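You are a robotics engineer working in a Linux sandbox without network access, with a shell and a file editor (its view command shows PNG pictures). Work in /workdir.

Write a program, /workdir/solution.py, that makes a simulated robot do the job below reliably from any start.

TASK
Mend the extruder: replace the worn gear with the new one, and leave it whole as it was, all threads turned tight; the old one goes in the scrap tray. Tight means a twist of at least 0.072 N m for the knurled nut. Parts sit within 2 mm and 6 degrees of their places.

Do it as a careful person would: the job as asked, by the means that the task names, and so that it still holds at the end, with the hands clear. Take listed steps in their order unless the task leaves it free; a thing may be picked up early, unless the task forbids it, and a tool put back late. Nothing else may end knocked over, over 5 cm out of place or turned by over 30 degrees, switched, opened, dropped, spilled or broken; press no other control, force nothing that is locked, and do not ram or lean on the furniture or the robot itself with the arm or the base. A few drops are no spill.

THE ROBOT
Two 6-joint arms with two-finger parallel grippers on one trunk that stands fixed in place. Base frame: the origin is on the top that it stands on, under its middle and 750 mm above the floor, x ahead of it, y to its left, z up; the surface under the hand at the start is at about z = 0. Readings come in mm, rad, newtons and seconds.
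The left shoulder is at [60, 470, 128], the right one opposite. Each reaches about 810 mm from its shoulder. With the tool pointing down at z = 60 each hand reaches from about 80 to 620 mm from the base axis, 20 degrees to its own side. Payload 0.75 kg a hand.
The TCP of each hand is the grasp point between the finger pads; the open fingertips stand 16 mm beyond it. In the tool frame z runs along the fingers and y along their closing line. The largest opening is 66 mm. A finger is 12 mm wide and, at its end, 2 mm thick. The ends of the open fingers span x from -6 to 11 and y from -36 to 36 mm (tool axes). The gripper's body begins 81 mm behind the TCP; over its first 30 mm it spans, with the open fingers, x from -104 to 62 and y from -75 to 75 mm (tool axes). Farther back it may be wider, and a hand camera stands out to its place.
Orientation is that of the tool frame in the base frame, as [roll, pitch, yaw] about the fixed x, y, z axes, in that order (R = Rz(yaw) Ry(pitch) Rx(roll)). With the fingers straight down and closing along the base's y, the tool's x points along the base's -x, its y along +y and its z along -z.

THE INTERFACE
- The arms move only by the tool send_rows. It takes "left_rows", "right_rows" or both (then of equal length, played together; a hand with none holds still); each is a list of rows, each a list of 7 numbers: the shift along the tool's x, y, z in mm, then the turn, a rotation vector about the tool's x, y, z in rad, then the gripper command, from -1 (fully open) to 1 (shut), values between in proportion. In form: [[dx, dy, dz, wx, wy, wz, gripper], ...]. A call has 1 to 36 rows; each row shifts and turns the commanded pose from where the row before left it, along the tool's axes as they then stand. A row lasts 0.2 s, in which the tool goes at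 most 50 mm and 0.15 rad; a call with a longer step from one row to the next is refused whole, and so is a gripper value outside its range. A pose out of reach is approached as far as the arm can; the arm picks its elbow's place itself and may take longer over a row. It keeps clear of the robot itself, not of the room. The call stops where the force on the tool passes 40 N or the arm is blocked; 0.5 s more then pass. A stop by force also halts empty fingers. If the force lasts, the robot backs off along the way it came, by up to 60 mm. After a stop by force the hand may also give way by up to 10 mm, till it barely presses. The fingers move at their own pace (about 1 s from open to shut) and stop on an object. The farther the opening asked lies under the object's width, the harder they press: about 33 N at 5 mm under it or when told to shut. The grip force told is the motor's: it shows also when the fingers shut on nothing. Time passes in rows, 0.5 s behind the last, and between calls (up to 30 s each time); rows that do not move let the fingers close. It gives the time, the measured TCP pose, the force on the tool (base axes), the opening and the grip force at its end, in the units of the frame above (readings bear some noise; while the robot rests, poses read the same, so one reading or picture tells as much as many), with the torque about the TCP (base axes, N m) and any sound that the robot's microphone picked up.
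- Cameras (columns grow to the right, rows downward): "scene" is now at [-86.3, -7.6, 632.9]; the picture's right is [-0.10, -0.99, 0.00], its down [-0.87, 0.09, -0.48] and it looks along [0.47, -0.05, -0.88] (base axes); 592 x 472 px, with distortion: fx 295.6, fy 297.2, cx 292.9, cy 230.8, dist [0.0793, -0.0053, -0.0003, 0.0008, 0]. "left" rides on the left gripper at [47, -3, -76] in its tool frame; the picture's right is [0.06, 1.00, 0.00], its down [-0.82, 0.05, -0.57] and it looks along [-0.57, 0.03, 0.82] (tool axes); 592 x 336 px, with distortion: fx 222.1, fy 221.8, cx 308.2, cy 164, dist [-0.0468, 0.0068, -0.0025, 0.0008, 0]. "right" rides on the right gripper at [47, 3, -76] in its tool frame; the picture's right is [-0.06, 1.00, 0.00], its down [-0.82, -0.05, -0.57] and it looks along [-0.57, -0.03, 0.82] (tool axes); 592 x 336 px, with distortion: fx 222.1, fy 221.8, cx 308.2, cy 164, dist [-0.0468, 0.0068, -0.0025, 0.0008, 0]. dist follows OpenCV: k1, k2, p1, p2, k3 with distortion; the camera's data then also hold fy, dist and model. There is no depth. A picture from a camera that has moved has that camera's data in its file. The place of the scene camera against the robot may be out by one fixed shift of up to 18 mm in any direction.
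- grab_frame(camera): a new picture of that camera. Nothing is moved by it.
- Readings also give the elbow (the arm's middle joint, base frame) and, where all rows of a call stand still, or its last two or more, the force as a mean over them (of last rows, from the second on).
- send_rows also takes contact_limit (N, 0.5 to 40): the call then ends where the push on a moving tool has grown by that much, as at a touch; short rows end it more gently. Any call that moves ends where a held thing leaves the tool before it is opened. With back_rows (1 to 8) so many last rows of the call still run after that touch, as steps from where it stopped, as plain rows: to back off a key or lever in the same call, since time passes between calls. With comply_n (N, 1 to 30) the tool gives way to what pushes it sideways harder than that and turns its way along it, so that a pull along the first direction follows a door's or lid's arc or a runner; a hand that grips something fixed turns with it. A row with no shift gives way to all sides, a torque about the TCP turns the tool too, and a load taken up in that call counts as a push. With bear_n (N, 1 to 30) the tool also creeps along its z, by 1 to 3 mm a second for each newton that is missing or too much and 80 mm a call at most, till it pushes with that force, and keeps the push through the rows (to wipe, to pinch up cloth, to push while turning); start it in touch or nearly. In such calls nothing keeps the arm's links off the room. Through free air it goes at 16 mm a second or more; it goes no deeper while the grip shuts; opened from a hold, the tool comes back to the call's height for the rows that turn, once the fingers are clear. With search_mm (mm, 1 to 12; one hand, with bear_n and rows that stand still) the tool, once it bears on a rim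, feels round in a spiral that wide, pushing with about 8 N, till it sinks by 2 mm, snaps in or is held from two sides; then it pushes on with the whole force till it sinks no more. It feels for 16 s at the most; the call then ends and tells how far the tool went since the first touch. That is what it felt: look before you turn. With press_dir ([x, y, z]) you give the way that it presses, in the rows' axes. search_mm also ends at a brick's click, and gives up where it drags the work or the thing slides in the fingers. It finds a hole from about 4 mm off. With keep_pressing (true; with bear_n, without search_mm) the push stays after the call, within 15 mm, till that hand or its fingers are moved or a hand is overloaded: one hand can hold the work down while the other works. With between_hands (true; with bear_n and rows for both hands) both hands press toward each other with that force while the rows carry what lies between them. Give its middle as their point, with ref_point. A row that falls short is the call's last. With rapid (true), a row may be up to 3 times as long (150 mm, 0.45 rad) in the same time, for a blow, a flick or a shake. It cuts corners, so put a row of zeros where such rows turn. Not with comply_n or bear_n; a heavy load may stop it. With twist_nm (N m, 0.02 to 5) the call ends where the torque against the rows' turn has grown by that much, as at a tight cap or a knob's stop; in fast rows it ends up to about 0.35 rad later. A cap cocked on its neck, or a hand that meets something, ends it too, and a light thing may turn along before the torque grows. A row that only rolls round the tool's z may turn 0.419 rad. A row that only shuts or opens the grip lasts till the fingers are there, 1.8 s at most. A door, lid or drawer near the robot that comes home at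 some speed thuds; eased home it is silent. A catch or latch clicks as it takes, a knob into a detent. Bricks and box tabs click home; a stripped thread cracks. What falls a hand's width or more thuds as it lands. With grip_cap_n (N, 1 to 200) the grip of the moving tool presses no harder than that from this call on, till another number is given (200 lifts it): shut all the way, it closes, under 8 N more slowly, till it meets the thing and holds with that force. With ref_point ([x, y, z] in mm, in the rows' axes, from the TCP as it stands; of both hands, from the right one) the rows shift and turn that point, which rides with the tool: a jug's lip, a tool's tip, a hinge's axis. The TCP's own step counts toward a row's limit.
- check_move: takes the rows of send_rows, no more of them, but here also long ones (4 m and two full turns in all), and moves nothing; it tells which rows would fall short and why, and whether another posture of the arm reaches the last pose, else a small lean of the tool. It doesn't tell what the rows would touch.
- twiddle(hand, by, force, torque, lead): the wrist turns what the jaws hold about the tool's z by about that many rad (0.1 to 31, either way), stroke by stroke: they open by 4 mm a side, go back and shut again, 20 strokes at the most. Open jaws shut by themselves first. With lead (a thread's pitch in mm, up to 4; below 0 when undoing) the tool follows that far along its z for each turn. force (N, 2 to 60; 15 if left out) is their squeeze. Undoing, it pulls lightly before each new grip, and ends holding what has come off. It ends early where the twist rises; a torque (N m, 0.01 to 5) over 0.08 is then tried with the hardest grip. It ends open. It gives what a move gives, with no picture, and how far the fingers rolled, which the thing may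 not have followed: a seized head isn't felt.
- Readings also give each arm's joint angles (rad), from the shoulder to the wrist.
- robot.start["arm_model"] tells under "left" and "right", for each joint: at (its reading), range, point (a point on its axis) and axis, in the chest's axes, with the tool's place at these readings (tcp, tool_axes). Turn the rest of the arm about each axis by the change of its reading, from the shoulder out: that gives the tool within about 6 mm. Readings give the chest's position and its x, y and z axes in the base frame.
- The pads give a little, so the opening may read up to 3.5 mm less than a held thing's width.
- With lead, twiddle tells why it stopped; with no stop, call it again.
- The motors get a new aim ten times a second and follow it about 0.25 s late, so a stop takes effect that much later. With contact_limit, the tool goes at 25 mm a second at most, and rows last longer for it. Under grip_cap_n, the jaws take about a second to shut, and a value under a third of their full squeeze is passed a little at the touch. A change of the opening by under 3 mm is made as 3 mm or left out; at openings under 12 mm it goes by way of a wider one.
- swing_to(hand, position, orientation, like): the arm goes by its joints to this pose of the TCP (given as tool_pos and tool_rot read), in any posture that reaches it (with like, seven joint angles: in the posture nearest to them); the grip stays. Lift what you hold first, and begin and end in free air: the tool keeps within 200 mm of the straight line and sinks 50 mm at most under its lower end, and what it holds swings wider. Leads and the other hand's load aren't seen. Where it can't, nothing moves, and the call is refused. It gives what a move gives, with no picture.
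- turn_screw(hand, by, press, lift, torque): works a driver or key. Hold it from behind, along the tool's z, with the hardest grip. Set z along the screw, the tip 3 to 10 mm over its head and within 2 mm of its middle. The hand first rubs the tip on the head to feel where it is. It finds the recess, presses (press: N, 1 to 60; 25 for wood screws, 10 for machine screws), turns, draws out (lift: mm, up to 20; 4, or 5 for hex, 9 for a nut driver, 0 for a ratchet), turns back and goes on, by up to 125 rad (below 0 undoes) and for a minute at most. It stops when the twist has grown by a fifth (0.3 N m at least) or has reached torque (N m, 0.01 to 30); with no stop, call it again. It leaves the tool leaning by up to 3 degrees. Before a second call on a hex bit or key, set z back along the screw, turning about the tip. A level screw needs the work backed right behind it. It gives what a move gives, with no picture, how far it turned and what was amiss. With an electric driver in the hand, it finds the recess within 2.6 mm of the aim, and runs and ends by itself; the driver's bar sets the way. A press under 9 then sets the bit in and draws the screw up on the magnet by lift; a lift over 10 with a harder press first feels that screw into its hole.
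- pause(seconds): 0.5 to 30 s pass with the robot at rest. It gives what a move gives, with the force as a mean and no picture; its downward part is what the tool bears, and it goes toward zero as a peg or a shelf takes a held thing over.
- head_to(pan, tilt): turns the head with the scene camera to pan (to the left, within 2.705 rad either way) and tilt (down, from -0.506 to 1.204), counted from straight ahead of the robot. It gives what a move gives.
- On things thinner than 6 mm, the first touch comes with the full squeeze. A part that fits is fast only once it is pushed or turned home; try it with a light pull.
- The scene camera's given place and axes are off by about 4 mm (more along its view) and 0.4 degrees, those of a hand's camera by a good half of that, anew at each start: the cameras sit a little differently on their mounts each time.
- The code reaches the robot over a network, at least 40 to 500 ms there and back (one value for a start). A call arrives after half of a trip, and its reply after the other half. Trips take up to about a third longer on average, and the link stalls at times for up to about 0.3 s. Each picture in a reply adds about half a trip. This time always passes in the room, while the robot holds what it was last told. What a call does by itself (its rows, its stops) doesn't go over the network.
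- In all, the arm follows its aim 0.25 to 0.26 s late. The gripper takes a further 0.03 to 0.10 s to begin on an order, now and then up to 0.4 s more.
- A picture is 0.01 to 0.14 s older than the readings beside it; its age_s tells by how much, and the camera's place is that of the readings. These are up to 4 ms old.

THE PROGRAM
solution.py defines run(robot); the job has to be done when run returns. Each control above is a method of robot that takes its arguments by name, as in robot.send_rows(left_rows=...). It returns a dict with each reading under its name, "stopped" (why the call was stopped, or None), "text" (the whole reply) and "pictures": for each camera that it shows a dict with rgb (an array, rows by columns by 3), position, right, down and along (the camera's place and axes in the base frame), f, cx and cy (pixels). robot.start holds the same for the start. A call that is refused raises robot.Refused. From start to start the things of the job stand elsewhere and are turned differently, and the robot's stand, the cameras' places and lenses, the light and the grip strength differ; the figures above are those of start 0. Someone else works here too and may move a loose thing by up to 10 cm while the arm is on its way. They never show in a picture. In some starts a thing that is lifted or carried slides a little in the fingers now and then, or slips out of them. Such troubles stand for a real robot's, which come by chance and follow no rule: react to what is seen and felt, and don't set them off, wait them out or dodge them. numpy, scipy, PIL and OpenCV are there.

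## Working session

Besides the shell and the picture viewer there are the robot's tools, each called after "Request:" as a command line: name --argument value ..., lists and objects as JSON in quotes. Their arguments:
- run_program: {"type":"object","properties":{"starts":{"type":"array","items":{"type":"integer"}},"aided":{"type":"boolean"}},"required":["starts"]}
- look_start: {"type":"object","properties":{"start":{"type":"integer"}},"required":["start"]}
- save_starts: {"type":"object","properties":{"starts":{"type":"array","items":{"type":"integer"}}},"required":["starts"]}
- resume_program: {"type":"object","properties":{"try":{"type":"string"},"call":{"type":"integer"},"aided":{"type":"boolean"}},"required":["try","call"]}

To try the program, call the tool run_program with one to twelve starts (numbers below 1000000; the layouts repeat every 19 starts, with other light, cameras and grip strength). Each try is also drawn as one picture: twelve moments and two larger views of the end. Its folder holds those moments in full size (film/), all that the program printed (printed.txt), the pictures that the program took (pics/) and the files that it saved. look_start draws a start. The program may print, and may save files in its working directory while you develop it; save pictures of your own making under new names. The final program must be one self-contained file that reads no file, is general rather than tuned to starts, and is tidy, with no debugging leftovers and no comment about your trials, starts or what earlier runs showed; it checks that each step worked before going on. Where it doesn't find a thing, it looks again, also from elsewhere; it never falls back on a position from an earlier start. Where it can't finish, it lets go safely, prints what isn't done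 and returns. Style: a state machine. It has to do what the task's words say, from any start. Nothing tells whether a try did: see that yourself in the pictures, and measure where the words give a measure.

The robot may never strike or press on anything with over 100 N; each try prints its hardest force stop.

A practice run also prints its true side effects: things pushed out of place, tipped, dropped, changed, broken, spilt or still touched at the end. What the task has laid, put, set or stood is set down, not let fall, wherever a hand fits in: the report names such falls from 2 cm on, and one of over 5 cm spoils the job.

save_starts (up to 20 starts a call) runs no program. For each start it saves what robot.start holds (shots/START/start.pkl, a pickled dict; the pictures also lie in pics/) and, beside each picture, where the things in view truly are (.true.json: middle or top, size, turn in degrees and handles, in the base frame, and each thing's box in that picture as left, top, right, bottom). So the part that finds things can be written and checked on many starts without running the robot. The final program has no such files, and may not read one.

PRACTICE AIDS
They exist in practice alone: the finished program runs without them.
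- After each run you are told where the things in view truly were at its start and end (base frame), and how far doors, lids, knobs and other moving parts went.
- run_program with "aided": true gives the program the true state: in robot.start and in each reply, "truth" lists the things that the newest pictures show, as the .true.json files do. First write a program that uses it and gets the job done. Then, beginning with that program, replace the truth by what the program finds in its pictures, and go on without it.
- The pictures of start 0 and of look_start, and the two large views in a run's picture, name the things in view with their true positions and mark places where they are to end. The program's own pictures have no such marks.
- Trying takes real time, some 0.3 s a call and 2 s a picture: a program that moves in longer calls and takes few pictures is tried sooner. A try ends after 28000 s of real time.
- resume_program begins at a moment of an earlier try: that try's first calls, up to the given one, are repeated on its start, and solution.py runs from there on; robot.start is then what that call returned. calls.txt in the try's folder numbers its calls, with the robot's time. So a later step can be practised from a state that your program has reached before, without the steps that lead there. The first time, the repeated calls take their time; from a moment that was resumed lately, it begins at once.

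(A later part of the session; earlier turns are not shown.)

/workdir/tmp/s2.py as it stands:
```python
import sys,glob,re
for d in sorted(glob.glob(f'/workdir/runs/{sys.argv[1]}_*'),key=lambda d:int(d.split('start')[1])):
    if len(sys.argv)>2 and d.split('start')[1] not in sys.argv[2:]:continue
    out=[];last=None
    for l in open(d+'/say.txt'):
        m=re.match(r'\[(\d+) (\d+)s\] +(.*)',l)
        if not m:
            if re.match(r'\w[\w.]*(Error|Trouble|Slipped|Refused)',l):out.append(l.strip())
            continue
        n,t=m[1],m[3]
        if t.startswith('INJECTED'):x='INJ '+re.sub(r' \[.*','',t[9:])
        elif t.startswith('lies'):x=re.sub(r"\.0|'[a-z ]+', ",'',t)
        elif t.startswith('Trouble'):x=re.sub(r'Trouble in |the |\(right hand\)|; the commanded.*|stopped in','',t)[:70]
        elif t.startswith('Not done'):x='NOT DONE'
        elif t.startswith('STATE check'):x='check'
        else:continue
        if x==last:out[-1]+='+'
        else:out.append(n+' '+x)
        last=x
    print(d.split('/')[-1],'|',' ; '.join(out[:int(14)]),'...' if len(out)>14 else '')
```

Request:
run_program --starts '[50,51,52,53,54,55,56,57,58,59,60,61]' --aided true

```text
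start 50: the program ran to its end; ended at 2033 s after 1112 calls; force stops 0; side effects: none; picture: runs/041_start50/film.png
truly, at the start (base frame, mm): extruder middle [213.0, -246.0, 46.0], turned -101.0 degrees; extruder cover middle [213.0, -246.0, 77.0], turned -101.0 degrees; new gear middle [227.0, 34.0, 13.0], turned -120.0 degrees; knurled nut middle [201.0, -228.0, 89.0], turned -101.0 degrees; knurled nut middle [225.0, -264.0, 89.0], turned -101.0 degrees; scrap top [204.0, 192.0, 4.0], turned -59.0 degrees; leaflet middle [376.0, -215.0, 169.0], turned -90.0 degrees; cell charger test button middle [330.0, 440.0, 25.0], slid to -0.0 (shut 0.0, open 3.0); cell charger middle [400.0, 440.0, 17.0], turned -90.0 degrees; soldering iron middle [325.0, -440.0, 39.0], turned -90.0 degrees; soldering iron cord middle [306.0, -378.0, 6.0]; bench power supply volts dial middle [399.0, 272.0, 75.0], turned to 0.0 degrees (shut 0.0, open 180.0); iron rest middle [300.0, -440.0, 24.0], turned -90.0 degrees; reflow hot plate start button middle [252.0, 575.0, 28.0], slid to -0.0 (shut 0.0, open 3.0); bench power supply power switch middle [403.0, 290.0, 28.0], turned to -7.0 degrees (shut -7.0, open 7.0); rough bracket middle [220.0, 520.0, 21.0], turned -90.0 degrees
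truly, at the end (base frame, mm): extruder middle [208.0, -256.0, 46.0], turned -110.0 degrees; extruder cover middle [208.0, -256.0, 78.0], turned -109.0 degrees; knurled nut middle [199.0, -236.0, 89.0], turned -4.0 degrees; knurled nut middle [217.0, -276.0, 89.0], turned -55.0 degrees; worn gear middle [204.0, 190.0, 13.0], turned 116.0 degrees; scrap top [204.0, 192.0, 4.0], turned -59.0 degrees; battery cell middle [220.0, 325.0, 9.0], turned 0.0 degrees; battery cell middle [210.0, 290.0, 9.0], turned 0.0 degrees; pasted board middle [225.0, 400.0, 6.0], turned -86.0 degrees; soldering iron middle [325.0, -440.0, 39.0], turned -90.0 degrees; leaflet middle [376.0, -215.0, 169.0], turned -90.0 degrees; soldering iron cord middle [306.0, -378.0, 6.0]; test fan middle [319.0, 240.0, 42.0], turned to 0.0 degrees (shut 0.0, open 360.0); iron rest middle [300.0, -440.0, 24.0], turned -90.0 degrees; cell charger test button middle [330.0, 440.0, 25.0], slid to -0.0 (shut 0.0, open 3.0); scrap tray middle [204.0, 192.0, 10.0], turned -59.0 degrees
truly, parts that move: cell charger test button slides from 0 (shut) to 3 (open) mm: -0 at the start, -0 to -0 on the way, -0 at the end; bench power supply volts dial turns from 0 (shut) to 180 (open) degrees: 0 at the start, 0 to 0 on the way, 0 at the end; reflow hot plate start button slides from 0 (shut) to 3 (open) mm: -0 at the start, -0 to -0 on the way, -0 at the end; bench power supply power switch turns from -7 (shut) to 7 (open) degrees: -7 at the start, -7 to -7 on the way, -7 at the end; test fan turns from 0 (shut) to 360 (open) degrees: 0 at the start, 0 to 0 on the way, 0 at the end; bench power supply output button slides from 0 (shut) to 3 (open) mm: -0 at the start, -0 to -0 on the way, -0 at the end; insert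 press knob slides from 0 (shut) to 75 (open) mm: -0 at the start, -0 to -0 on the way, -0 at the end

start 51: the program ran to its end; ended at 1094 s after 633 calls; force stops 0; side effects: none; picture: runs/041_start51/film.png
truly, at the start (base frame, mm): extruder middle [73.0, -197.0, 46.0], turned -86.0 degrees; extruder cover middle [73.0, -197.0, 77.0], turned -86.0 degrees; new gear middle [209.0, 26.0, 13.0], turned -98.0 degrees; knurled nut middle [56.0, -183.0, 89.0], turned -86.0 degrees; knurled nut middle [89.0, -212.0, 89.0], turned -86.0 degrees; scrap top [236.0, 191.0, 4.0], turned -101.0 degrees; soldering station power switch middle [457.0, -422.0, 68.0], turned to -7.0 degrees (shut -7.0, open 7.0); soldering iron middle [325.0, -440.0, 39.0], turned -90.0 degrees; cell charger test button middle [330.0, 440.0, 25.0], slid to -0.0 (shut 0.0, open 3.0); cell charger middle [400.0, 440.0, 17.0], turned -90.0 degrees; iron rest middle [300.0, -440.0, 24.0], turned -90.0 degrees; leaflet middle [376.0, -215.0, 169.0], turned -90.0 degrees; bench power supply volts dial middle [399.0, 272.0, 75.0], turned to 0.0 degrees (shut 0.0, open 180.0); tip cleaner middle [440.0, -550.0, 20.0], turned -90.0 degrees; soldering iron cord middle [306.0, -378.0, 6.0]; reflow hot plate start button middle [252.0, 575.0, 28.0], slid to -0.0 (shut 0.0, open 3.0)
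truly, at the end (base frame, mm): extruder middle [73.0, -198.0, 46.0], turned -87.0 degrees; extruder cover middle [73.0, -198.0, 77.0], turned -87.0 degrees; new gear middle [209.0, 26.0, 13.0], turned -98.0 degrees; knurled nut middle [57.0, -183.0, 89.0], turned -87.0 degrees; knurled nut middle [254.0, -300.0, 7.0], turned -99.0 degrees; worn gear middle [73.0, -198.0, 63.0], turned -87.0 degrees; scrap top [236.0, 191.0, 4.0], turned -101.0 degrees; battery cell middle [210.0, 290.0, 9.0], turned 0.0 degrees; battery cell middle [220.0, 325.0, 9.0], turned 0.0 degrees; soldering iron middle [325.0, -440.0, 39.0], turned -90.0 degrees; leaflet middle [376.0, -215.0, 169.0], turned -90.0 degrees; soldering iron cord middle [306.0, -378.0, 6.0]; pasted board middle [225.0, 400.0, 6.0], turned -86.0 degrees; iron rest middle [300.0, -440.0, 24.0], turned -90.0 degrees; scrap tray middle [236.0, 191.0, 10.0], turned -101.0 degrees; test fan middle [319.0, 240.0, 42.0], turned to 0.0 degrees (shut 0.0, open 360.0)
truly, parts that move: soldering station power switch turns from -7 (shut) to 7 (open) degrees: -7 at the start, -7 to -7 on the way, -7 at the end; cell charger test button slides from 0 (shut) to 3 (open) mm: -0 at the start, -0 to -0 on the way, -0 at the end; bench power supply volts dial turns from 0 (shut) to 180 (open) degrees: 0 at the start, 0 to 0 on the way, 0 at the end; reflow hot plate start button slides from 0 (shut) to 3 (open) mm: -0 at the start, -0 to -0 on the way, -0 at the end; bench power supply power switch turns from -7 (shut) to 7 (open) degrees: -7 at the start, -7 to -7 on the way, -7 at the end; test fan turns from 0 (shut) to 360 (open) degrees: 0 at the start, 0 to 0 on the way, 0 at the end; bench power supply output button slides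 from 0 (shut) to 3 (open) mm: -0 at the start, -0 to -0 on the way, -0 at the end; insert press knob slides from 0 (shut) to 75 (open) mm: -0 at the start, -0 to -0 on the way, -0 at the end

start 52: the program ran to its end; ended at 1989 s after 1280 calls; force stops 0; side effects: none; picture: runs/041_start52/film.png
truly, at the start (base frame, mm): extruder middle [160.0, -192.0, 46.0], turned -142.0 degrees; extruder cover middle [160.0, -192.0, 77.0], turned -142.0 degrees; new gear middle [198.0, 60.0, 13.0], turned -90.0 degrees; knurled nut middle [162.0, -170.0, 89.0], turned -142.0 degrees; knurled nut middle [157.0, -214.0, 89.0], turned -142.0 degrees; scrap top [202.0, 206.0, 4.0], turned -103.0 degrees; cell charger test button middle [330.0, 440.0, 25.0], slid to -0.0 (shut 0.0, open 3.0); cell charger middle [400.0, 440.0, 17.0], turned -90.0 degrees; leaflet middle [376.0, -215.0, 169.0], turned -90.0 degrees; bench power supply volts dial middle [399.0, 272.0, 75.0], turned to 0.0 degrees (shut 0.0, open 180.0); reflow hot plate start button middle [252.0, 575.0, 28.0], slid to -0.0 (shut 0.0, open 3.0); bench power supply power switch middle [403.0, 290.0, 28.0], turned to -7.0 degrees (shut -7.0, open 7.0); rough bracket middle [220.0, 520.0, 21.0], turned -90.0 degrees; pasted board middle [225.0, 400.0, 6.0], turned -86.0 degrees; test fan middle [319.0, 240.0, 42.0], turned to 0.0 degrees (shut 0.0, open 360.0); bench power supply output button middle [405.0, 198.0, 85.0], slid to -0.0 (shut 0.0, open 3.0)
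truly, at the end (base frame, mm): extruder middle [161.0, -196.0, 46.0], turned -145.0 degrees; extruder cover middle [161.0, -196.0, 77.0], turned -145.0 degrees; knurled nut middle [164.0, -174.0, 89.0], turned 62.0 degrees; knurled nut middle [157.0, -217.0, 89.0], turned -75.0 degrees; worn gear middle [201.0, 206.0, 13.0], turned -165.0 degrees; scrap top [202.0, 206.0, 4.0], turned -103.0 degrees; battery cell middle [220.0, 325.0, 9.0], turned 0.0 degrees; battery cell middle [210.0, 290.0, 9.0], turned 0.0 degrees; pasted board middle [225.0, 400.0, 6.0], turned -86.0 degrees; soldering iron middle [325.0, -440.0, 39.0], turned -90.0 degrees; leaflet middle [376.0, -215.0, 169.0], turned -90.0 degrees; test fan middle [319.0, 240.0, 42.0], turned to 0.0 degrees (shut 0.0, open 360.0); soldering iron cord middle [306.0, -378.0, 6.0]; scrap tray middle [202.0, 206.0, 10.0], turned -103.0 degrees; cell charger test button middle [330.0, 440.0, 25.0], slid to -0.0 (shut 0.0, open 3.0); iron rest middle [300.0, -440.0, 24.0], turned -90.0 degrees
truly, parts that move: cell charger test button slides from 0 (shut) to 3 (open) mm: -0 at the start, -0 to -0 on the way, -0 at the end; bench power supply volts dial turns from 0 (shut) to 180 (open) degrees: 0 at the start, 0 to 0 on the way, 0 at the end; reflow hot plate start button slides from 0 (shut) to 3 (open) mm: -0 at the start, -0 to -0 on the way, -0 at the end; bench power supply power switch turns from -7 (shut) to 7 (open) degrees: -7 at the start, -7 to -7 on the way, -7 at the end; test fan turns from 0 (shut) to 360 (open) degrees: 0 at the start, 0 to 0 on the way, 0 at the end; bench power supply output button slides from 0 (shut) to 3 (open) mm: -0 at the start, -0 to -0 on the way, -0 at the end; insert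 press knob slides from 0 (shut) to 75 (open) mm: -0 at the start, -0 to -0 on the way, -0 at the end

start 53: the program ran to its end; ended at 1144 s after 854 calls; force stops 0; side effects: none; picture: runs/041_start53/film.png
truly, at the start (base frame, mm): extruder middle [235.0, -186.0, 46.0], turned -93.0 degrees; extruder cover middle [235.0, -186.0, 77.0], turned -93.0 degrees; new gear middle [223.0, 41.0, 13.0], turned -91.0 degrees; knurled nut middle [221.0, -170.0, 89.0], turned -93.0 degrees; knurled nut middle [250.0, -203.0, 89.0], turned -93.0 degrees; scrap top [195.0, 192.0, 4.0], turned -88.0 degrees; leaflet middle [376.0, -215.0, 169.0], turned -90.0 degrees; cell charger test button middle [330.0, 440.0, 25.0], slid to -0.0 (shut 0.0, open 3.0); cell charger middle [400.0, 440.0, 17.0], turned -90.0 degrees; soldering iron middle [325.0, -440.0, 39.0], turned -90.0 degrees; bench power supply volts dial middle [399.0, 272.0, 75.0], turned to 0.0 degrees (shut 0.0, open 180.0); soldering iron cord middle [306.0, -378.0, 6.0]; reflow hot plate start button middle [252.0, 575.0, 28.0], slid to -0.0 (shut 0.0, open 3.0); bench power supply power switch middle [403.0, 290.0, 28.0], turned to -7.0 degrees (shut -7.0, open 7.0); iron rest middle [300.0, -440.0, 24.0], turned -90.0 degrees; rough bracket middle [220.0, 520.0, 21.0], turned -90.0 degrees
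truly, at the end (base frame, mm): extruder middle [234.0, -189.0, 46.0], turned -106.0 degrees; extruder cover middle [124.0, -252.0, 5.0], turned -60.0 degrees; new gear middle [258.0, -136.0, 12.0], turned -74.0 degrees; knurled nut middle [169.0, -300.0, 7.0], turned -58.0 degrees; knurled nut middle [114.0, -149.0, 7.0], turned -89.0 degrees; worn gear middle [199.0, 189.0, 13.0], turned 145.0 degrees; scrap top [196.0, 191.0, 4.0], turned -88.0 degrees; battery cell middle [220.0, 325.0, 9.0], turned 0.0 degrees; battery cell middle [210.0, 290.0, 9.0], turned 0.0 degrees; pasted board middle [225.0, 400.0, 6.0], turned -86.0 degrees; leaflet middle [376.0, -215.0, 169.0], turned -90.0 degrees; soldering iron middle [325.0, -440.0, 39.0], turned -90.0 degrees; test fan middle [319.0, 240.0, 42.0], turned to 0.0 degrees (shut 0.0, open 360.0); soldering iron cord middle [306.0, -378.0, 6.0]; scrap tray middle [196.0, 191.0, 10.0], turned -88.0 degrees; cell charger test button middle [330.0, 440.0, 25.0], slid to -0.0 (shut 0.0, open 3.0)
truly, parts that move: cell charger test button slides from 0 (shut) to 3 (open) mm: -0 at the start, -0 to -0 on the way, -0 at the end; bench power supply volts dial turns from 0 (shut) to 180 (open) degrees: 0 at the start, 0 to 0 on the way, 0 at the end; reflow hot plate start button slides from 0 (shut) to 3 (open) mm: -0 at the start, -0 to -0 on the way, -0 at the end; bench power supply power switch turns from -7 (shut) to 7 (open) degrees: -7 at the start, -7 to -7 on the way, -7 at the end; test fan turns from 0 (shut) to 360 (open) degrees: 0 at the start, 0 to 0 on the way, 0 at the end; bench power supply output button slides from 0 (shut) to 3 (open) mm: -0 at the start, -0 to -0 on the way, -0 at the end; insert press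 knob slides from 0 (shut) to 75 (open) mm: -0 at the start, -0 to -0 on the way, -0 at the end; heat insert press power switch turns from -7 (shut) to 7 (open) degrees: -7 at the start, -7 to -7 on the way, -7 at the end

start 54: the program ran to its end; ended at 677 s after 409 calls; force stops 1, the hardest at 44 N; side effects: insertp head is still touched; picture: runs/041_start54/film.png
truly, at the start (base frame, mm): extruder middle [190.0, -201.0, 46.0], turned -139.0 degrees; extruder cover middle [190.0, -201.0, 77.0], turned -139.0 degrees; new gear middle [227.0, 46.0, 13.0], turned -86.0 degrees; knurled nut middle [191.0, -179.0, 89.0], turned -139.0 degrees; knurled nut middle [188.0, -223.0, 89.0], turned -139.0 degrees; scrap top [207.0, 175.0, 4.0], turned -79.0 degrees; insert press knob middle [416.0, 30.0, 230.0], slid to -0.0 (shut 0.0, open 75.0); spares tray middle [231.0, -9.0, 5.0], turned -86.0 degrees; leaflet middle [376.0, -215.0, 169.0], turned -90.0 degrees; soldering station power switch middle [457.0, -422.0, 68.0], turned to -7.0 degrees (shut -7.0, open 7.0); soldering iron middle [325.0, -440.0, 39.0], turned -90.0 degrees; scrap tray middle [207.0, 175.0, 10.0], turned -79.0 degrees; heat insert press power switch middle [540.0, -10.0, 81.0], turned to -7.0 degrees (shut -7.0, open 7.0); test fan middle [319.0, 240.0, 42.0], turned to 0.0 degrees (shut 0.0, open 360.0); iron rest middle [300.0, -440.0, 24.0], turned -90.0 degrees; soldering iron cord middle [306.0, -378.0, 6.0]
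truly, at the end (base frame, mm): extruder middle [189.0, -201.0, 46.0], turned -138.0 degrees; extruder cover middle [189.0, -201.0, 77.0], turned -138.0 degrees; new gear middle [227.0, 46.0, 13.0], turned -86.0 degrees; knurled nut middle [31.0, -67.0, 7.0], turned -158.0 degrees; knurled nut middle [82.0, -140.0, 7.0], turned -158.0 degrees; scrap top [207.0, 175.0, 4.0], turned -79.0 degrees; scrap tray middle [207.0, 175.0, 10.0], turned -79.0 degrees; spares tray middle [231.0, -9.0, 5.0], turned -86.0 degrees; test fan middle [319.0, 240.0, 42.0], turned to 0.0 degrees (shut 0.0, open 360.0); bench power supply output button middle [405.0, 198.0, 85.0], slid to -0.0 (shut 0.0, open 3.0); insert press knob middle [416.0, 30.0, 230.0], slid to -0.0 (shut 0.0, open 75.0); soldering iron middle [325.0, -440.0, 39.0], turned -90.0 degrees; leaflet middle [376.0, -215.0, 169.0], turned -90.0 degrees; soldering iron cord middle [306.0, -378.0, 6.0]; battery cell middle [210.0, 290.0, 9.0], turned 0.0 degrees; bench power supply volts dial middle [399.0, 272.0, 75.0], turned to 0.0 degrees (shut 0.0, open 180.0)
truly, parts that move: insert press knob slides from 0 (shut) to 75 (open) mm: -0 at the start, -0 to -0 on the way, -0 at the end; soldering station power switch turns from -7 (shut) to 7 (open) degrees: -7 at the start, -7 to -7 on the way, -7 at the end; heat insert press power switch turns from -7 (shut) to 7 (open) degrees: -7 at the start, -7 to -7 on the way, -7 at the end; test fan turns from 0 (shut) to 360 (open) degrees: 0 at the start, 0 to 0 on the way, 0 at the end; bench power supply volts dial turns from 0 (shut) to 180 (open) degrees: 0 at the start, 0 to 0 on the way, 0 at the end; cell charger test button slides from 0 (shut) to 3 (open) mm: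 -0 at the start, -0 to -0 on the way, -0 at the end; bench power supply output button slides from 0 (shut) to 3 (open) mm: -0 at the start, -0 to -0 on the way, -0 at the end; bench power supply power switch turns from -7 (shut) to 7 (open) degrees: -7 at the start, -7 to -7 on the way, -7 at the end

start 55: the program ran to its end; ended at 1660 s after 1104 calls; force stops 0; side effects: none; picture: runs/041_start55/film.png
truly, at the start (base frame, mm): extruder middle [129.0, -244.0, 46.0], turned -142.0 degrees; extruder cover middle [129.0, -244.0, 77.0], turned -142.0 degrees; new gear middle [210.0, -10.0, 13.0], turned -88.0 degrees; knurled nut middle [132.0, -222.0, 89.0], turned -142.0 degrees; knurled nut middle [126.0, -266.0, 89.0], turned -142.0 degrees; scrap top [226.0, 137.0, 4.0], turned -107.0 degrees; leaflet middle [376.0, -265.0, 169.0], turned -90.0 degrees; soldering iron middle [325.0, -490.0, 39.0], turned -90.0 degrees; cell charger test button middle [330.0, 390.0, 25.0], slid to -0.0 (shut 0.0, open 3.0); cell charger middle [400.0, 390.0, 17.0], turned -90.0 degrees; soldering iron cord middle [306.0, -428.0, 6.0]; iron rest middle [300.0, -490.0, 24.0], turned -90.0 degrees; bench power supply volts dial middle [399.0, 222.0, 75.0], turned to 0.0 degrees (shut 0.0, open 180.0); rough bracket middle [220.0, 470.0, 21.0], turned -90.0 degrees; bench power supply power switch middle [403.0, 240.0, 28.0], turned to -7.0 degrees (shut -7.0, open 7.0); tip cleaner middle [440.0, -600.0, 20.0], turned -90.0 degrees
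truly, at the end (base frame, mm): extruder middle [129.0, -246.0, 46.0], turned -142.0 degrees; extruder cover middle [129.0, -246.0, 77.0], turned 38.0 degrees; knurled nut middle [132.0, -224.0, 89.0], turned 172.0 degrees; knurled nut middle [126.0, -268.0, 89.0], turned 126.0 degrees; worn gear middle [227.0, 136.0, 13.0], turned 109.0 degrees; scrap top [226.0, 137.0, 4.0], turned -107.0 degrees; leaflet middle [376.0, -265.0, 169.0], turned -90.0 degrees; pasted board middle [225.0, 350.0, 6.0], turned -86.0 degrees; battery cell middle [220.0, 275.0, 9.0], turned 0.0 degrees; battery cell middle [210.0, 240.0, 9.0], turned 0.0 degrees; soldering iron cord middle [306.0, -428.0, 6.0]; soldering iron middle [325.0, -490.0, 39.0], turned -90.0 degrees; rough bracket middle [220.0, 470.0, 21.0], turned -90.0 degrees; test fan middle [319.0, 190.0, 42.0], turned to 0.0 degrees (shut 0.0, open 360.0); iron rest middle [300.0, -490.0, 24.0], turned -90.0 degrees; bench power supply volts dial middle [399.0, 222.0, 75.0], turned to 0.0 degrees (shut 0.0, open 180.0)
truly, parts that move: cell charger test button slides from 0 (shut) to 3 (open) mm: -0 at the start, -0 to -0 on the way, -0 at the end; bench power supply volts dial turns from 0 (shut) to 180 (open) degrees: 0 at the start, 0 to 0 on the way, 0 at the end; bench power supply power switch turns from -7 (shut) to 7 (open) degrees: -7 at the start, -7 to -7 on the way, -7 at the end; test fan turns from 0 (shut) to 360 (open) degrees: 0 at the start, 0 to 0 on the way, 0 at the end; bench power supply output button slides from 0 (shut) to 3 (open) mm: -0 at the start, -0 to -0 on the way, -0 at the end; insert press knob slides from 0 (shut) to 75 (open) mm: -0 at the start, -0 to -0 on the way, -0 at the end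; heat insert press power switch turns from -7 (shut) to 7 (open) degrees: -7 at the start, -7 to -7 on the way, -7 at the end; fume extractor power switch turns from -7 (shut) to 7 (open) degrees: -7 at the start, -7 to -7 on the way, -7 at the end

start 56: the program ran to its end; ended at 1447 s after 1025 calls; force stops 0; side effects: none; picture: runs/041_start56/film.png
truly, at the start (base frame, mm): extruder middle [130.0, -176.0, 46.0], turned -102.0 degrees; extruder cover middle [130.0, -176.0, 77.0], turned -102.0 degrees; new gear middle [203.0, 55.0, 13.0], turned -94.0 degrees; knurled nut middle [118.0, -158.0, 89.0], turned -102.0 degrees; knurled nut middle [142.0, -195.0, 89.0], turned -102.0 degrees; scrap top [198.0, 183.0, 4.0], turned -72.0 degrees; leaflet middle [376.0, -215.0, 169.0], turned -90.0 degrees; soldering iron middle [325.0, -440.0, 39.0], turned -90.0 degrees; cell charger test button middle [330.0, 440.0, 25.0], slid to -0.0 (shut 0.0, open 3.0); cell charger middle [400.0, 440.0, 17.0], turned -90.0 degrees; soldering iron cord middle [306.0, -378.0, 6.0]; bench power supply volts dial middle [399.0, 272.0, 75.0], turned to 0.0 degrees (shut 0.0, open 180.0); iron rest middle [300.0, -440.0, 24.0], turned -90.0 degrees; bench power supply power switch middle [403.0, 290.0, 28.0], turned to -7.0 degrees (shut -7.0, open 7.0); reflow hot plate start button middle [252.0, 575.0, 28.0], slid to -0.0 (shut 0.0, open 3.0); rough bracket middle [220.0, 520.0, 21.0], turned -90.0 degrees
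truly, at the end (base frame, mm): extruder middle [126.0, -180.0, 46.0], turned -107.0 degrees; extruder cover middle [126.0, -180.0, 77.0], turned 73.0 degrees; knurled nut middle [115.0, -161.0, 89.0], turned -113.0 degrees; knurled nut middle [136.0, -199.0, 89.0], turned -11.0 degrees; worn gear middle [199.0, 182.0, 13.0], turned -160.0 degrees; scrap top [198.0, 183.0, 4.0], turned -72.0 degrees; battery cell middle [220.0, 325.0, 9.0], turned 0.0 degrees; battery cell middle [210.0, 290.0, 9.0], turned 0.0 degrees; pasted board middle [225.0, 400.0, 6.0], turned -86.0 degrees; soldering iron middle [325.0, -440.0, 39.0], turned -90.0 degrees; test fan middle [319.0, 240.0, 42.0], turned to 0.0 degrees (shut 0.0, open 360.0); leaflet middle [376.0, -215.0, 169.0], turned -90.0 degrees; soldering iron cord middle [306.0, -378.0, 6.0]; iron rest middle [300.0, -440.0, 24.0], turned -90.0 degrees; cell charger test button middle [330.0, 440.0, 25.0], slid to -0.0 (shut 0.0, open 3.0); bench power supply volts dial middle [399.0, 272.0, 75.0], turned to 0.0 degrees (shut 0.0, open 180.0)
truly, parts that move: cell charger test button slides from 0 (shut) to 3 (open) mm: -0 at the start, -0 to -0 on the way, -0 at the end; bench power supply volts dial turns from 0 (shut) to 180 (open) degrees: 0 at the start, 0 to 0 on the way, 0 at the end; bench power supply power switch turns from -7 (shut) to 7 (open) degrees: -7 at the start, -7 to -7 on the way, -7 at the end; reflow hot plate start button slides from 0 (shut) to 3 (open) mm: -0 at the start, -0 to -0 on the way, -0 at the end; test fan turns from 0 (shut) to 360 (open) degrees: 0 at the start, 0 to 0 on the way, 0 at the end; bench power supply output button slides from 0 (shut) to 3 (open) mm: -0 at the start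, -0 to -0 on the way, -0 at the end; insert press knob slides from 0 (shut) to 75 (open) mm: -0 at the start, -0 to -0 on the way, -0 at the end

start 57: the program ran to its end; ended at 1454 s after 972 calls; force stops 0; side effects: none; picture: runs/041_start57/film.png
truly, at the start (base frame, mm): extruder middle [163.0, -225.0, 46.0], turned -91.0 degrees; extruder cover middle [163.0, -225.0, 77.0], turned -91.0 degrees; new gear middle [226.0, 12.0, 13.0], turned -88.0 degrees; knurled nut middle [147.0, -209.0, 89.0], turned -91.0 degrees; knurled nut middle [178.0, -240.0, 89.0], turned -91.0 degrees; scrap top [205.0, 134.0, 4.0], turned -99.0 degrees; cell charger test button middle [330.0, 390.0, 25.0], slid to -0.0 (shut 0.0, open 3.0); cell charger middle [400.0, 390.0, 17.0], turned -90.0 degrees; leaflet middle [376.0, -265.0, 169.0], turned -90.0 degrees; rough bracket middle [220.0, 470.0, 21.0], turned -90.0 degrees; bench power supply volts dial middle [399.0, 222.0, 75.0], turned to 0.0 degrees (shut 0.0, open 180.0); pasted board middle [225.0, 350.0, 6.0], turned -86.0 degrees; bench power supply power switch middle [403.0, 240.0, 28.0], turned to -7.0 degrees (shut -7.0, open 7.0); battery cell middle [220.0, 275.0, 9.0], turned 0.0 degrees; soldering iron middle [325.0, -490.0, 39.0], turned -90.0 degrees; test fan middle [319.0, 190.0, 42.0], turned to 0.0 degrees (shut 0.0, open 360.0)
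truly, at the end (base frame, mm): extruder middle [174.0, -213.0, 46.0], turned -96.0 degrees; extruder cover middle [174.0, -213.0, 78.0], turned -95.0 degrees; knurled nut middle [43.0, -270.0, 7.0], turned -68.0 degrees; knurled nut middle [125.0, -65.0, 7.0], turned -111.0 degrees; worn gear middle [206.0, 134.0, 13.0], turned 90.0 degrees; scrap top [205.0, 134.0, 4.0], turned -99.0 degrees; leaflet middle [376.0, -265.0, 169.0], turned -90.0 degrees; battery cell middle [220.0, 275.0, 9.0], turned 0.0 degrees; pasted board middle [225.0, 350.0, 6.0], turned -86.0 degrees; battery cell middle [210.0, 240.0, 9.0], turned 0.0 degrees; soldering iron cord middle [306.0, -428.0, 6.0]; soldering iron middle [325.0, -490.0, 39.0], turned -90.0 degrees; cell charger test button middle [330.0, 390.0, 25.0], slid to -0.0 (shut 0.0, open 3.0); rough bracket middle [220.0, 470.0, 21.0], turned -90.0 degrees; test fan middle [319.0, 190.0, 42.0], turned to 0.0 degrees (shut 0.0, open 360.0); iron rest middle [300.0, -490.0, 24.0], turned -90.0 degrees
truly, parts that move: cell charger test button slides from 0 (shut) to 3 (open) mm: -0 at the start, -0 to -0 on the way, -0 at the end; bench power supply volts dial turns from 0 (shut) to 180 (open) degrees: 0 at the start, 0 to 0 on the way, 0 at the end; bench power supply power switch turns from -7 (shut) to 7 (open) degrees: -7 at the start, -7 to -7 on the way, -7 at the end; test fan turns from 0 (shut) to 360 (open) degrees: 0 at the start, 0 to 0 on the way, 0 at the end; reflow hot plate start button slides from 0 (shut) to 3 (open) mm: -0 at the start, -0 to -0 on the way, -0 at the end; bench power supply output button slides from 0 (shut) to 3 (open) mm: -0 at the start, -0 to -0 on the way, -0 at the end; insert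 press knob slides from 0 (shut) to 75 (open) mm: -0 at the start, -0 to -0 on the way, -0 at the end; heat insert press power switch turns from -7 (shut) to 7 (open) degrees: -7 at the start, -7 to -7 on the way, -7 at the end

start 58: the program ran to its end; ended at 1953 s after 1360 calls; force stops 0; side effects: none; picture: runs/041_start58/film.png
truly, at the start (base frame, mm): extruder middle [201.0, -206.0, 46.0], turned -53.0 degrees; extruder cover middle [201.0, -206.0, 77.0], turned -53.0 degrees; new gear middle [211.0, 49.0, 13.0], turned -80.0 degrees; knurled nut middle [180.0, -204.0, 89.0], turned -53.0 degrees; knurled nut middle [223.0, -209.0, 89.0], turned -53.0 degrees; scrap top [214.0, 175.0, 4.0], turned -76.0 degrees; soldering station power switch middle [457.0, -422.0, 68.0], turned to -7.0 degrees (shut -7.0, open 7.0); soldering iron middle [325.0, -440.0, 39.0], turned -90.0 degrees; leaflet middle [376.0, -215.0, 169.0], turned -90.0 degrees; cell charger test button middle [330.0, 440.0, 25.0], slid to -0.0 (shut 0.0, open 3.0); cell charger middle [400.0, 440.0, 17.0], turned -90.0 degrees; bench power supply volts dial middle [399.0, 272.0, 75.0], turned to 0.0 degrees (shut 0.0, open 180.0); iron rest middle [300.0, -440.0, 24.0], turned -90.0 degrees; soldering iron cord middle [306.0, -378.0, 6.0]; tip cleaner middle [440.0, -550.0, 20.0], turned -90.0 degrees; bench power supply power switch middle [403.0, 290.0, 28.0], turned to -7.0 degrees (shut -7.0, open 7.0)
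truly, at the end (base frame, mm): extruder middle [204.0, -212.0, 46.0], turned -63.0 degrees; extruder cover middle [204.0, -212.0, 77.0], turned -63.0 degrees; new gear middle [204.0, -212.0, 63.0], turned -104.0 degrees; knurled nut middle [225.0, -219.0, 89.0], turned -169.0 degrees; worn gear middle [214.0, 175.0, 13.0], turned -180.0 degrees; scrap top [214.0, 175.0, 4.0], turned -76.0 degrees; battery cell middle [210.0, 290.0, 9.0], turned 0.0 degrees; battery cell middle [220.0, 325.0, 9.0], turned 0.0 degrees; soldering iron middle [325.0, -440.0, 39.0], turned -90.0 degrees; leaflet middle [376.0, -215.0, 169.0], turned -90.0 degrees; soldering iron cord middle [306.0, -378.0, 6.0]; iron rest middle [300.0, -440.0, 24.0], turned -90.0 degrees; scrap tray middle [214.0, 175.0, 10.0], turned -76.0 degrees; pasted board middle [225.0, 400.0, 6.0], turned -86.0 degrees; test fan middle [319.0, 240.0, 42.0], turned to 0.0 degrees (shut 0.0, open 360.0); bench power supply volts dial middle [399.0, 272.0, 75.0], turned to 0.0 degrees (shut 0.0, open 180.0)
truly, parts that move: soldering station power switch turns from -7 (shut) to 7 (open) degrees: -7 at the start, -7 to -7 on the way, -7 at the end; cell charger test button slides from 0 (shut) to 3 (open) mm: -0 at the start, -0 to -0 on the way, -0 at the end; bench power supply volts dial turns from 0 (shut) to 180 (open) degrees: 0 at the start, 0 to 0 on the way, 0 at the end; bench power supply power switch turns from -7 (shut) to 7 (open) degrees: -7 at the start, -7 to -7 on the way, -7 at the end; test fan turns from 0 (shut) to 360 (open) degrees: 0 at the start, 0 to 0 on the way, 0 at the end; bench power supply output button slides from 0 (shut) to 3 (open) mm: -0 at the start, -0 to -0 on the way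, -0 at the end; insert press knob slides from 0 (shut) to 75 (open) mm: -0 at the start, -0 to -0 on the way, -0 at the end

start 59: the program ran to its end; ended at 1240 s after 822 calls; force stops 0; side effects: none; picture: runs/041_start59/film.png
truly, at the start (base frame, mm): extruder middle [178.0, -190.0, 46.0], turned -140.0 degrees; extruder cover middle [178.0, -190.0, 77.0], turned -140.0 degrees; new gear middle [188.0, 47.0, 13.0], turned -83.0 degrees; knurled nut middle [180.0, -168.0, 89.0], turned -140.0 degrees; knurled nut middle [177.0, -211.0, 89.0], turned -140.0 degrees; scrap top [207.0, 167.0, 4.0], turned -88.0 degrees; cell charger test button middle [330.0, 440.0, 25.0], slid to -0.0 (shut 0.0, open 3.0); cell charger middle [400.0, 440.0, 17.0], turned -90.0 degrees; leaflet middle [376.0, -215.0, 169.0], turned -90.0 degrees; bench power supply volts dial middle [399.0, 272.0, 75.0], turned to 0.0 degrees (shut 0.0, open 180.0); reflow hot plate start button middle [252.0, 575.0, 28.0], slid to -0.0 (shut 0.0, open 3.0); bench power supply power switch middle [403.0, 290.0, 28.0], turned to -7.0 degrees (shut -7.0, open 7.0); rough bracket middle [220.0, 520.0, 21.0], turned -90.0 degrees; pasted board middle [225.0, 400.0, 6.0], turned -86.0 degrees; test fan middle [319.0, 240.0, 42.0], turned to 0.0 degrees (shut 0.0, open 360.0); bench power supply output button middle [405.0, 198.0, 85.0], slid to -0.0 (shut 0.0, open 3.0)
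truly, at the end (base frame, mm): extruder middle [178.0, -190.0, 46.0], turned -146.0 degrees; extruder cover middle [178.0, -190.0, 77.0], turned -146.0 degrees; knurled nut middle [182.0, -168.0, 89.0], turned -64.0 degrees; knurled nut middle [174.0, -212.0, 89.0], turned -163.0 degrees; worn gear middle [208.0, 165.0, 13.0], turned 124.0 degrees; scrap top [207.0, 167.0, 4.0], turned -89.0 degrees; battery cell middle [220.0, 325.0, 9.0], turned 0.0 degrees; battery cell middle [210.0, 290.0, 9.0], turned 0.0 degrees; pasted board middle [225.0, 400.0, 6.0], turned -86.0 degrees; soldering iron middle [325.0, -440.0, 39.0], turned -90.0 degrees; test fan middle [319.0, 240.0, 42.0], turned to 0.0 degrees (shut 0.0, open 360.0); soldering iron cord middle [306.0, -378.0, 6.0]; leaflet middle [376.0, -215.0, 169.0], turned -90.0 degrees; iron rest middle [300.0, -440.0, 24.0], turned -90.0 degrees; cell charger test button middle [330.0, 440.0, 25.0], slid to -0.0 (shut 0.0, open 3.0); scrap tray middle [207.0, 167.0, 10.0], turned -89.0 degrees
truly, parts that move: cell charger test button slides from 0 (shut) to 3 (open) mm: -0 at the start, -0 to -0 on the way, -0 at the end; bench power supply volts dial turns from 0 (shut) to 180 (open) degrees: 0 at the start, 0 to 0 on the way, 0 at the end; reflow hot plate start button slides from 0 (shut) to 3 (open) mm: -0 at the start, -0 to -0 on the way, -0 at the end; bench power supply power switch turns from -7 (shut) to 7 (open) degrees: -7 at the start, -7 to -7 on the way, -7 at the end; test fan turns from 0 (shut) to 360 (open) degrees: 0 at the start, 0 to 0 on the way, 0 at the end; bench power supply output button slides from 0 (shut) to 3 (open) mm: -0 at the start, -0 to -0 on the way, -0 at the end; insert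 press knob slides from 0 (shut) to 75 (open) mm: -0 at the start, -0 to -0 on the way, -0 at the end

start 60: the program ran to its end; ended at 1095 s after 736 calls; force stops 0; side effects: none; picture: runs/041_start60/film.png
truly, at the start (base frame, mm): extruder middle [251.0, -205.0, 46.0], turned -88.0 degrees; extruder cover middle [251.0, -205.0, 77.0], turned -88.0 degrees; new gear middle [210.0, 122.0, 13.0], turned -82.0 degrees; knurled nut middle [235.0, -190.0, 89.0], turned -88.0 degrees; knurled nut middle [267.0, -220.0, 89.0], turned -88.0 degrees; worn gear middle [251.0, -205.0, 63.0], turned -88.0 degrees; scrap top [206.0, 264.0, 4.0], turned -73.0 degrees; insert press knob middle [416.0, 130.0, 230.0], slid to -0.0 (shut 0.0, open 75.0); leaflet middle [376.0, -115.0, 169.0], turned -90.0 degrees; spares tray middle [218.0, 68.0, 5.0], turned -82.0 degrees; soldering iron middle [325.0, -340.0, 39.0], turned -90.0 degrees; bench power supply output button middle [405.0, 298.0, 85.0], slid to -0.0 (shut 0.0, open 3.0); scrap tray middle [206.0, 264.0, 10.0], turned -73.0 degrees; iron rest middle [300.0, -340.0, 24.0], turned -90.0 degrees; soldering iron cord middle [306.0, -278.0, 6.0]; test fan middle [319.0, 340.0, 42.0], turned to 0.0 degrees (shut 0.0, open 360.0)
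truly, at the end (base frame, mm): extruder middle [246.0, -208.0, 46.0], turned -98.0 degrees; extruder cover middle [135.0, -256.0, 5.0], turned -59.0 degrees; new gear middle [316.0, -53.0, 9.0], turned -46.0 degrees; knurled nut middle [173.0, -107.0, 7.0], turned -126.0 degrees; knurled nut middle [135.0, -170.0, 7.0], turned -21.0 degrees; worn gear middle [204.0, 262.0, 13.0], turned -133.0 degrees; scrap top [206.0, 264.0, 4.0], turned -73.0 degrees; spares tray middle [218.0, 68.0, 5.0], turned -82.0 degrees; insert press knob middle [416.0, 130.0, 230.0], slid to -0.0 (shut 0.0, open 75.0); soldering iron middle [325.0, -340.0, 39.0], turned -90.0 degrees; scrap tray middle [206.0, 264.0, 10.0], turned -73.0 degrees; iron rest middle [300.0, -340.0, 24.0], turned -90.0 degrees; soldering iron cord middle [307.0, -279.0, 6.0]; bench power supply output button middle [405.0, 298.0, 85.0], slid to -0.0 (shut 0.0, open 3.0); test fan middle [319.0, 340.0, 42.0], turned to 0.0 degrees (shut 0.0, open 360.0); leaflet middle [376.0, -115.0, 169.0], turned -90.0 degrees
truly, parts that move: insert press knob slides from 0 (shut) to 75 (open) mm: -0 at the start, -0 to -0 on the way, -0 at the end; bench power supply output button slides from 0 (shut) to 3 (open) mm: -0 at the start, -0 to -0 on the way, -0 at the end; test fan turns from 0 (shut) to 360 (open) degrees: 0 at the start, 0 to 0 on the way, 0 at the end; bench power supply volts dial turns from 0 (shut) to 180 (open) degrees: 0 at the start, 0 to 0 on the way, 0 at the end; bench power supply power switch turns from -7 (shut) to 7 (open) degrees: -7 at the start, -7 to -7 on the way, -7 at the end; cell charger test button slides from 0 (shut) to 3 (open) mm: -0 at the start, -0 to -0 on the way, -0 at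 the end

start 61: the program ran to its end; ended at 933 s after 658 calls; force stops 0; side effects: none; picture: runs/041_start61/film.png
truly, at the start (base frame, mm): extruder middle [48.0, -234.0, 46.0], turned -87.0 degrees; extruder cover middle [48.0, -234.0, 77.0], turned -87.0 degrees; new gear middle [201.0, 40.0, 13.0], turned -103.0 degrees; knurled nut middle [32.0, -219.0, 89.0], turned -87.0 degrees; knurled nut middle [65.0, -248.0, 89.0], turned -87.0 degrees; scrap top [233.0, 211.0, 4.0], turned -88.0 degrees; leaflet middle [376.0, -215.0, 169.0], turned -90.0 degrees; cell charger test button middle [330.0, 440.0, 25.0], slid to -0.0 (shut 0.0, open 3.0); soldering iron middle [325.0, -440.0, 39.0], turned -90.0 degrees; cell charger middle [400.0, 440.0, 17.0], turned -90.0 degrees; soldering iron cord middle [306.0, -378.0, 6.0]; bench power supply volts dial middle [399.0, 272.0, 75.0], turned to 0.0 degrees (shut 0.0, open 180.0); iron rest middle [300.0, -440.0, 24.0], turned -90.0 degrees; reflow hot plate start button middle [252.0, 575.0, 28.0], slid to -0.0 (shut 0.0, open 3.0); bench power supply power switch middle [403.0, 290.0, 28.0], turned to -7.0 degrees (shut -7.0, open 7.0); rough bracket middle [220.0, 520.0, 21.0], turned -90.0 degrees
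truly, at the end (base frame, mm): extruder middle [44.0, -231.0, 46.0], turned -158.0 degrees; extruder cover middle [243.0, -209.0, 5.0], turned -135.0 degrees; new gear middle [44.0, -231.0, 63.0], turned -97.0 degrees; knurled nut middle [177.0, -230.0, 7.0], turned 66.0 degrees; knurled nut middle [162.0, -293.0, 7.0], turned 49.0 degrees; worn gear middle [217.0, 225.0, 13.0], turned 47.0 degrees; scrap top [233.0, 211.0, 4.0], turned -88.0 degrees; battery cell middle [220.0, 325.0, 9.0], turned 0.0 degrees; battery cell middle [210.0, 290.0, 9.0], turned 0.0 degrees; soldering iron middle [325.0, -440.0, 39.0], turned -90.0 degrees; pasted board middle [225.0, 400.0, 6.0], turned -86.0 degrees; leaflet middle [376.0, -215.0, 169.0], turned -90.0 degrees; soldering iron cord middle [306.0, -378.0, 6.0]; test fan middle [319.0, 240.0, 42.0], turned to 0.0 degrees (shut 0.0, open 360.0); scrap tray middle [233.0, 211.0, 10.0], turned -88.0 degrees; iron rest middle [300.0, -440.0, 24.0], turned -90.0 degrees
truly, parts that move: cell charger test button slides from 0 (shut) to 3 (open) mm: -0 at the start, -0 to -0 on the way, -0 at the end; bench power supply volts dial turns from 0 (shut) to 180 (open) degrees: 0 at the start, 0 to 0 on the way, 0 at the end; reflow hot plate start button slides from 0 (shut) to 3 (open) mm: -0 at the start, -0 to -0 on the way, -0 at the end; bench power supply power switch turns from -7 (shut) to 7 (open) degrees: -7 at the start, -7 to -7 on the way, -7 at the end; test fan turns from 0 (shut) to 360 (open) degrees: 0 at the start, 0 to 0 on the way, 0 at the end; bench power supply output button slides from 0 (shut) to 3 (open) mm: -0 at the start, -0 to -0 on the way, -0 at the end; insert press knob slides from 0 (shut)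 to 75 (open) mm: -0 at the start, -0 to -0 on the way, -0 at the end
```

```bash
cd /workdir && python3 tmp/s2.py 041
```

```text
041_start50 | 326 INJ drop cover ; 328 lies [([216, -251, 77], -108, 3)] ; 329 take_off_cover: cover has slipped out ; 478 take_off_gear: worn gear has slipped out ; 615 fit_gear: new gear is not upright in fingers ; 618 recover: new gear has slipped out ; 620 recover: right arm was stopped:  row 1 : held thing left tool ; 1096 check 
041_start51 | 182 INJ drop knurled nut ; 184 lies [([57, -183, 89], -87, 0), ([254, -300, 7], -99, 180)] ; 185 take_off_nut: knurled nut has slipped out ; 422 search: knurled nut is nowhere to be seen+ ; 633 NOT DONE 
041_start52 | 375 take_off_gear: left hand does not get to its place ; 458 INJ drop worn gear ; 460 lies [([224, -96, 9], -143, 90)] ; 461 take_off_gear: worn gear has slipped out ; 553 scrap_gear: right hand does not get to its place++ ; 689 scrap_gear: worn gear may have rolled ; 1042 INJ drop knurled nut ; 1044 lies [([237, -23, 13], -163, 90), ([157, -217, 89], -75, 0)] ; 1045 fit_nut: knurled nut has slipped out ; 1264 check 
041_start53 | 445 take_off_gear: fingers shut to 15.4 mm, not 8 mm ; 585 INJ drop new gear ; 587 lies [([258, -136, 12], -74, 37)] ; 588 fit_gear: new gear has slipped out ; 633 rescue: hand cannot get at new gear ; 650 rescue: new gear is not where it was++ ; 825 rescue: left hand does not get to its place ; 854 NOT DONE 
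041_start54 | 185 take_off_nut: knurled nut has slipped out ; 305 INJ drop knurled nut ; 307 lies [([31, -67, 7], -158, 0), ([82, -140, 7], -158, 0)] ; 308 take_off_nut: knurled nut has slipped out ; 358 search: a pose is out of reach ; 409 search: left arm was stopped:  row 12 (left hand): force on tool passe ; 409 NOT DONE 
041_start55 | 339 INJ drop cover ; 341 lies [([168, -182, 11], -81, 14)] ; 342 take_off_cover: cover has slipped out ; 524 INJ drop new gear ; 526 lies [([256, -166, 9], -66, 90)] ; 527 fit_gear: new gear has slipped out ; 569 rescue: hand cannot get at new gear ; 1088 check 
041_start56 | 182 INJ drop knurled nut ; 184 lies [([119, -159, 89], -103, 0), ([66, -216, 7], -62, 0)] ; 185 take_off_nut: knurled nut has slipped out ; 601 INJ drop cover ; 603 lies [([155, -227, 11], -142, 16)] ; 604 fit_cover: cover has slipped out ; 1006 check 
041_start57 | 386 INJ drop worn gear ; 388 lies [([153, -167, 9], 82, 90)] ; 389 take_off_gear: worn gear has slipped out ; 427 rescue: right hand does not get to its place ; 506 scrap_gear: worn gear is not where it was ; 589 fit_gear: new gear is not upright in fingers ; 739 fit_nut: knurled nut has slipped out ; 776 rescue: right hand does not get to its place+++ ; 972 NOT DONE 
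041_start58 | 471 INJ drop new gear ; 473 lies [([149, 60, 9], 40, 90)] ; 474 fit_gear: new gear has slipped out ; 520 rescue: fingers shut to 0.0 mm, not 18 mm ; 879 INJ drop knurled nut ; 881 lies [([165, 415, 9], 91, 90), ([225, -219, 89], -169, 0)] ; 882 fit_nut: knurled nut has slipped out ; 1112 search: knurled nut is nowhere to be seen+ ; 1360 NOT DONE 
041_start59 | 806 check 
041_start60 | 608 fit_gear: new gear is not upright in fingers ; 611 recover: new gear has slipped out ; 696 search: a pose is out of reach+ ; 736 NOT DONE 
041_start61 | 509 fit_cover: cover is not where it was ; 535 fit_cover: right hand does not get to its place+++ ; 658 NOT DONE 
```

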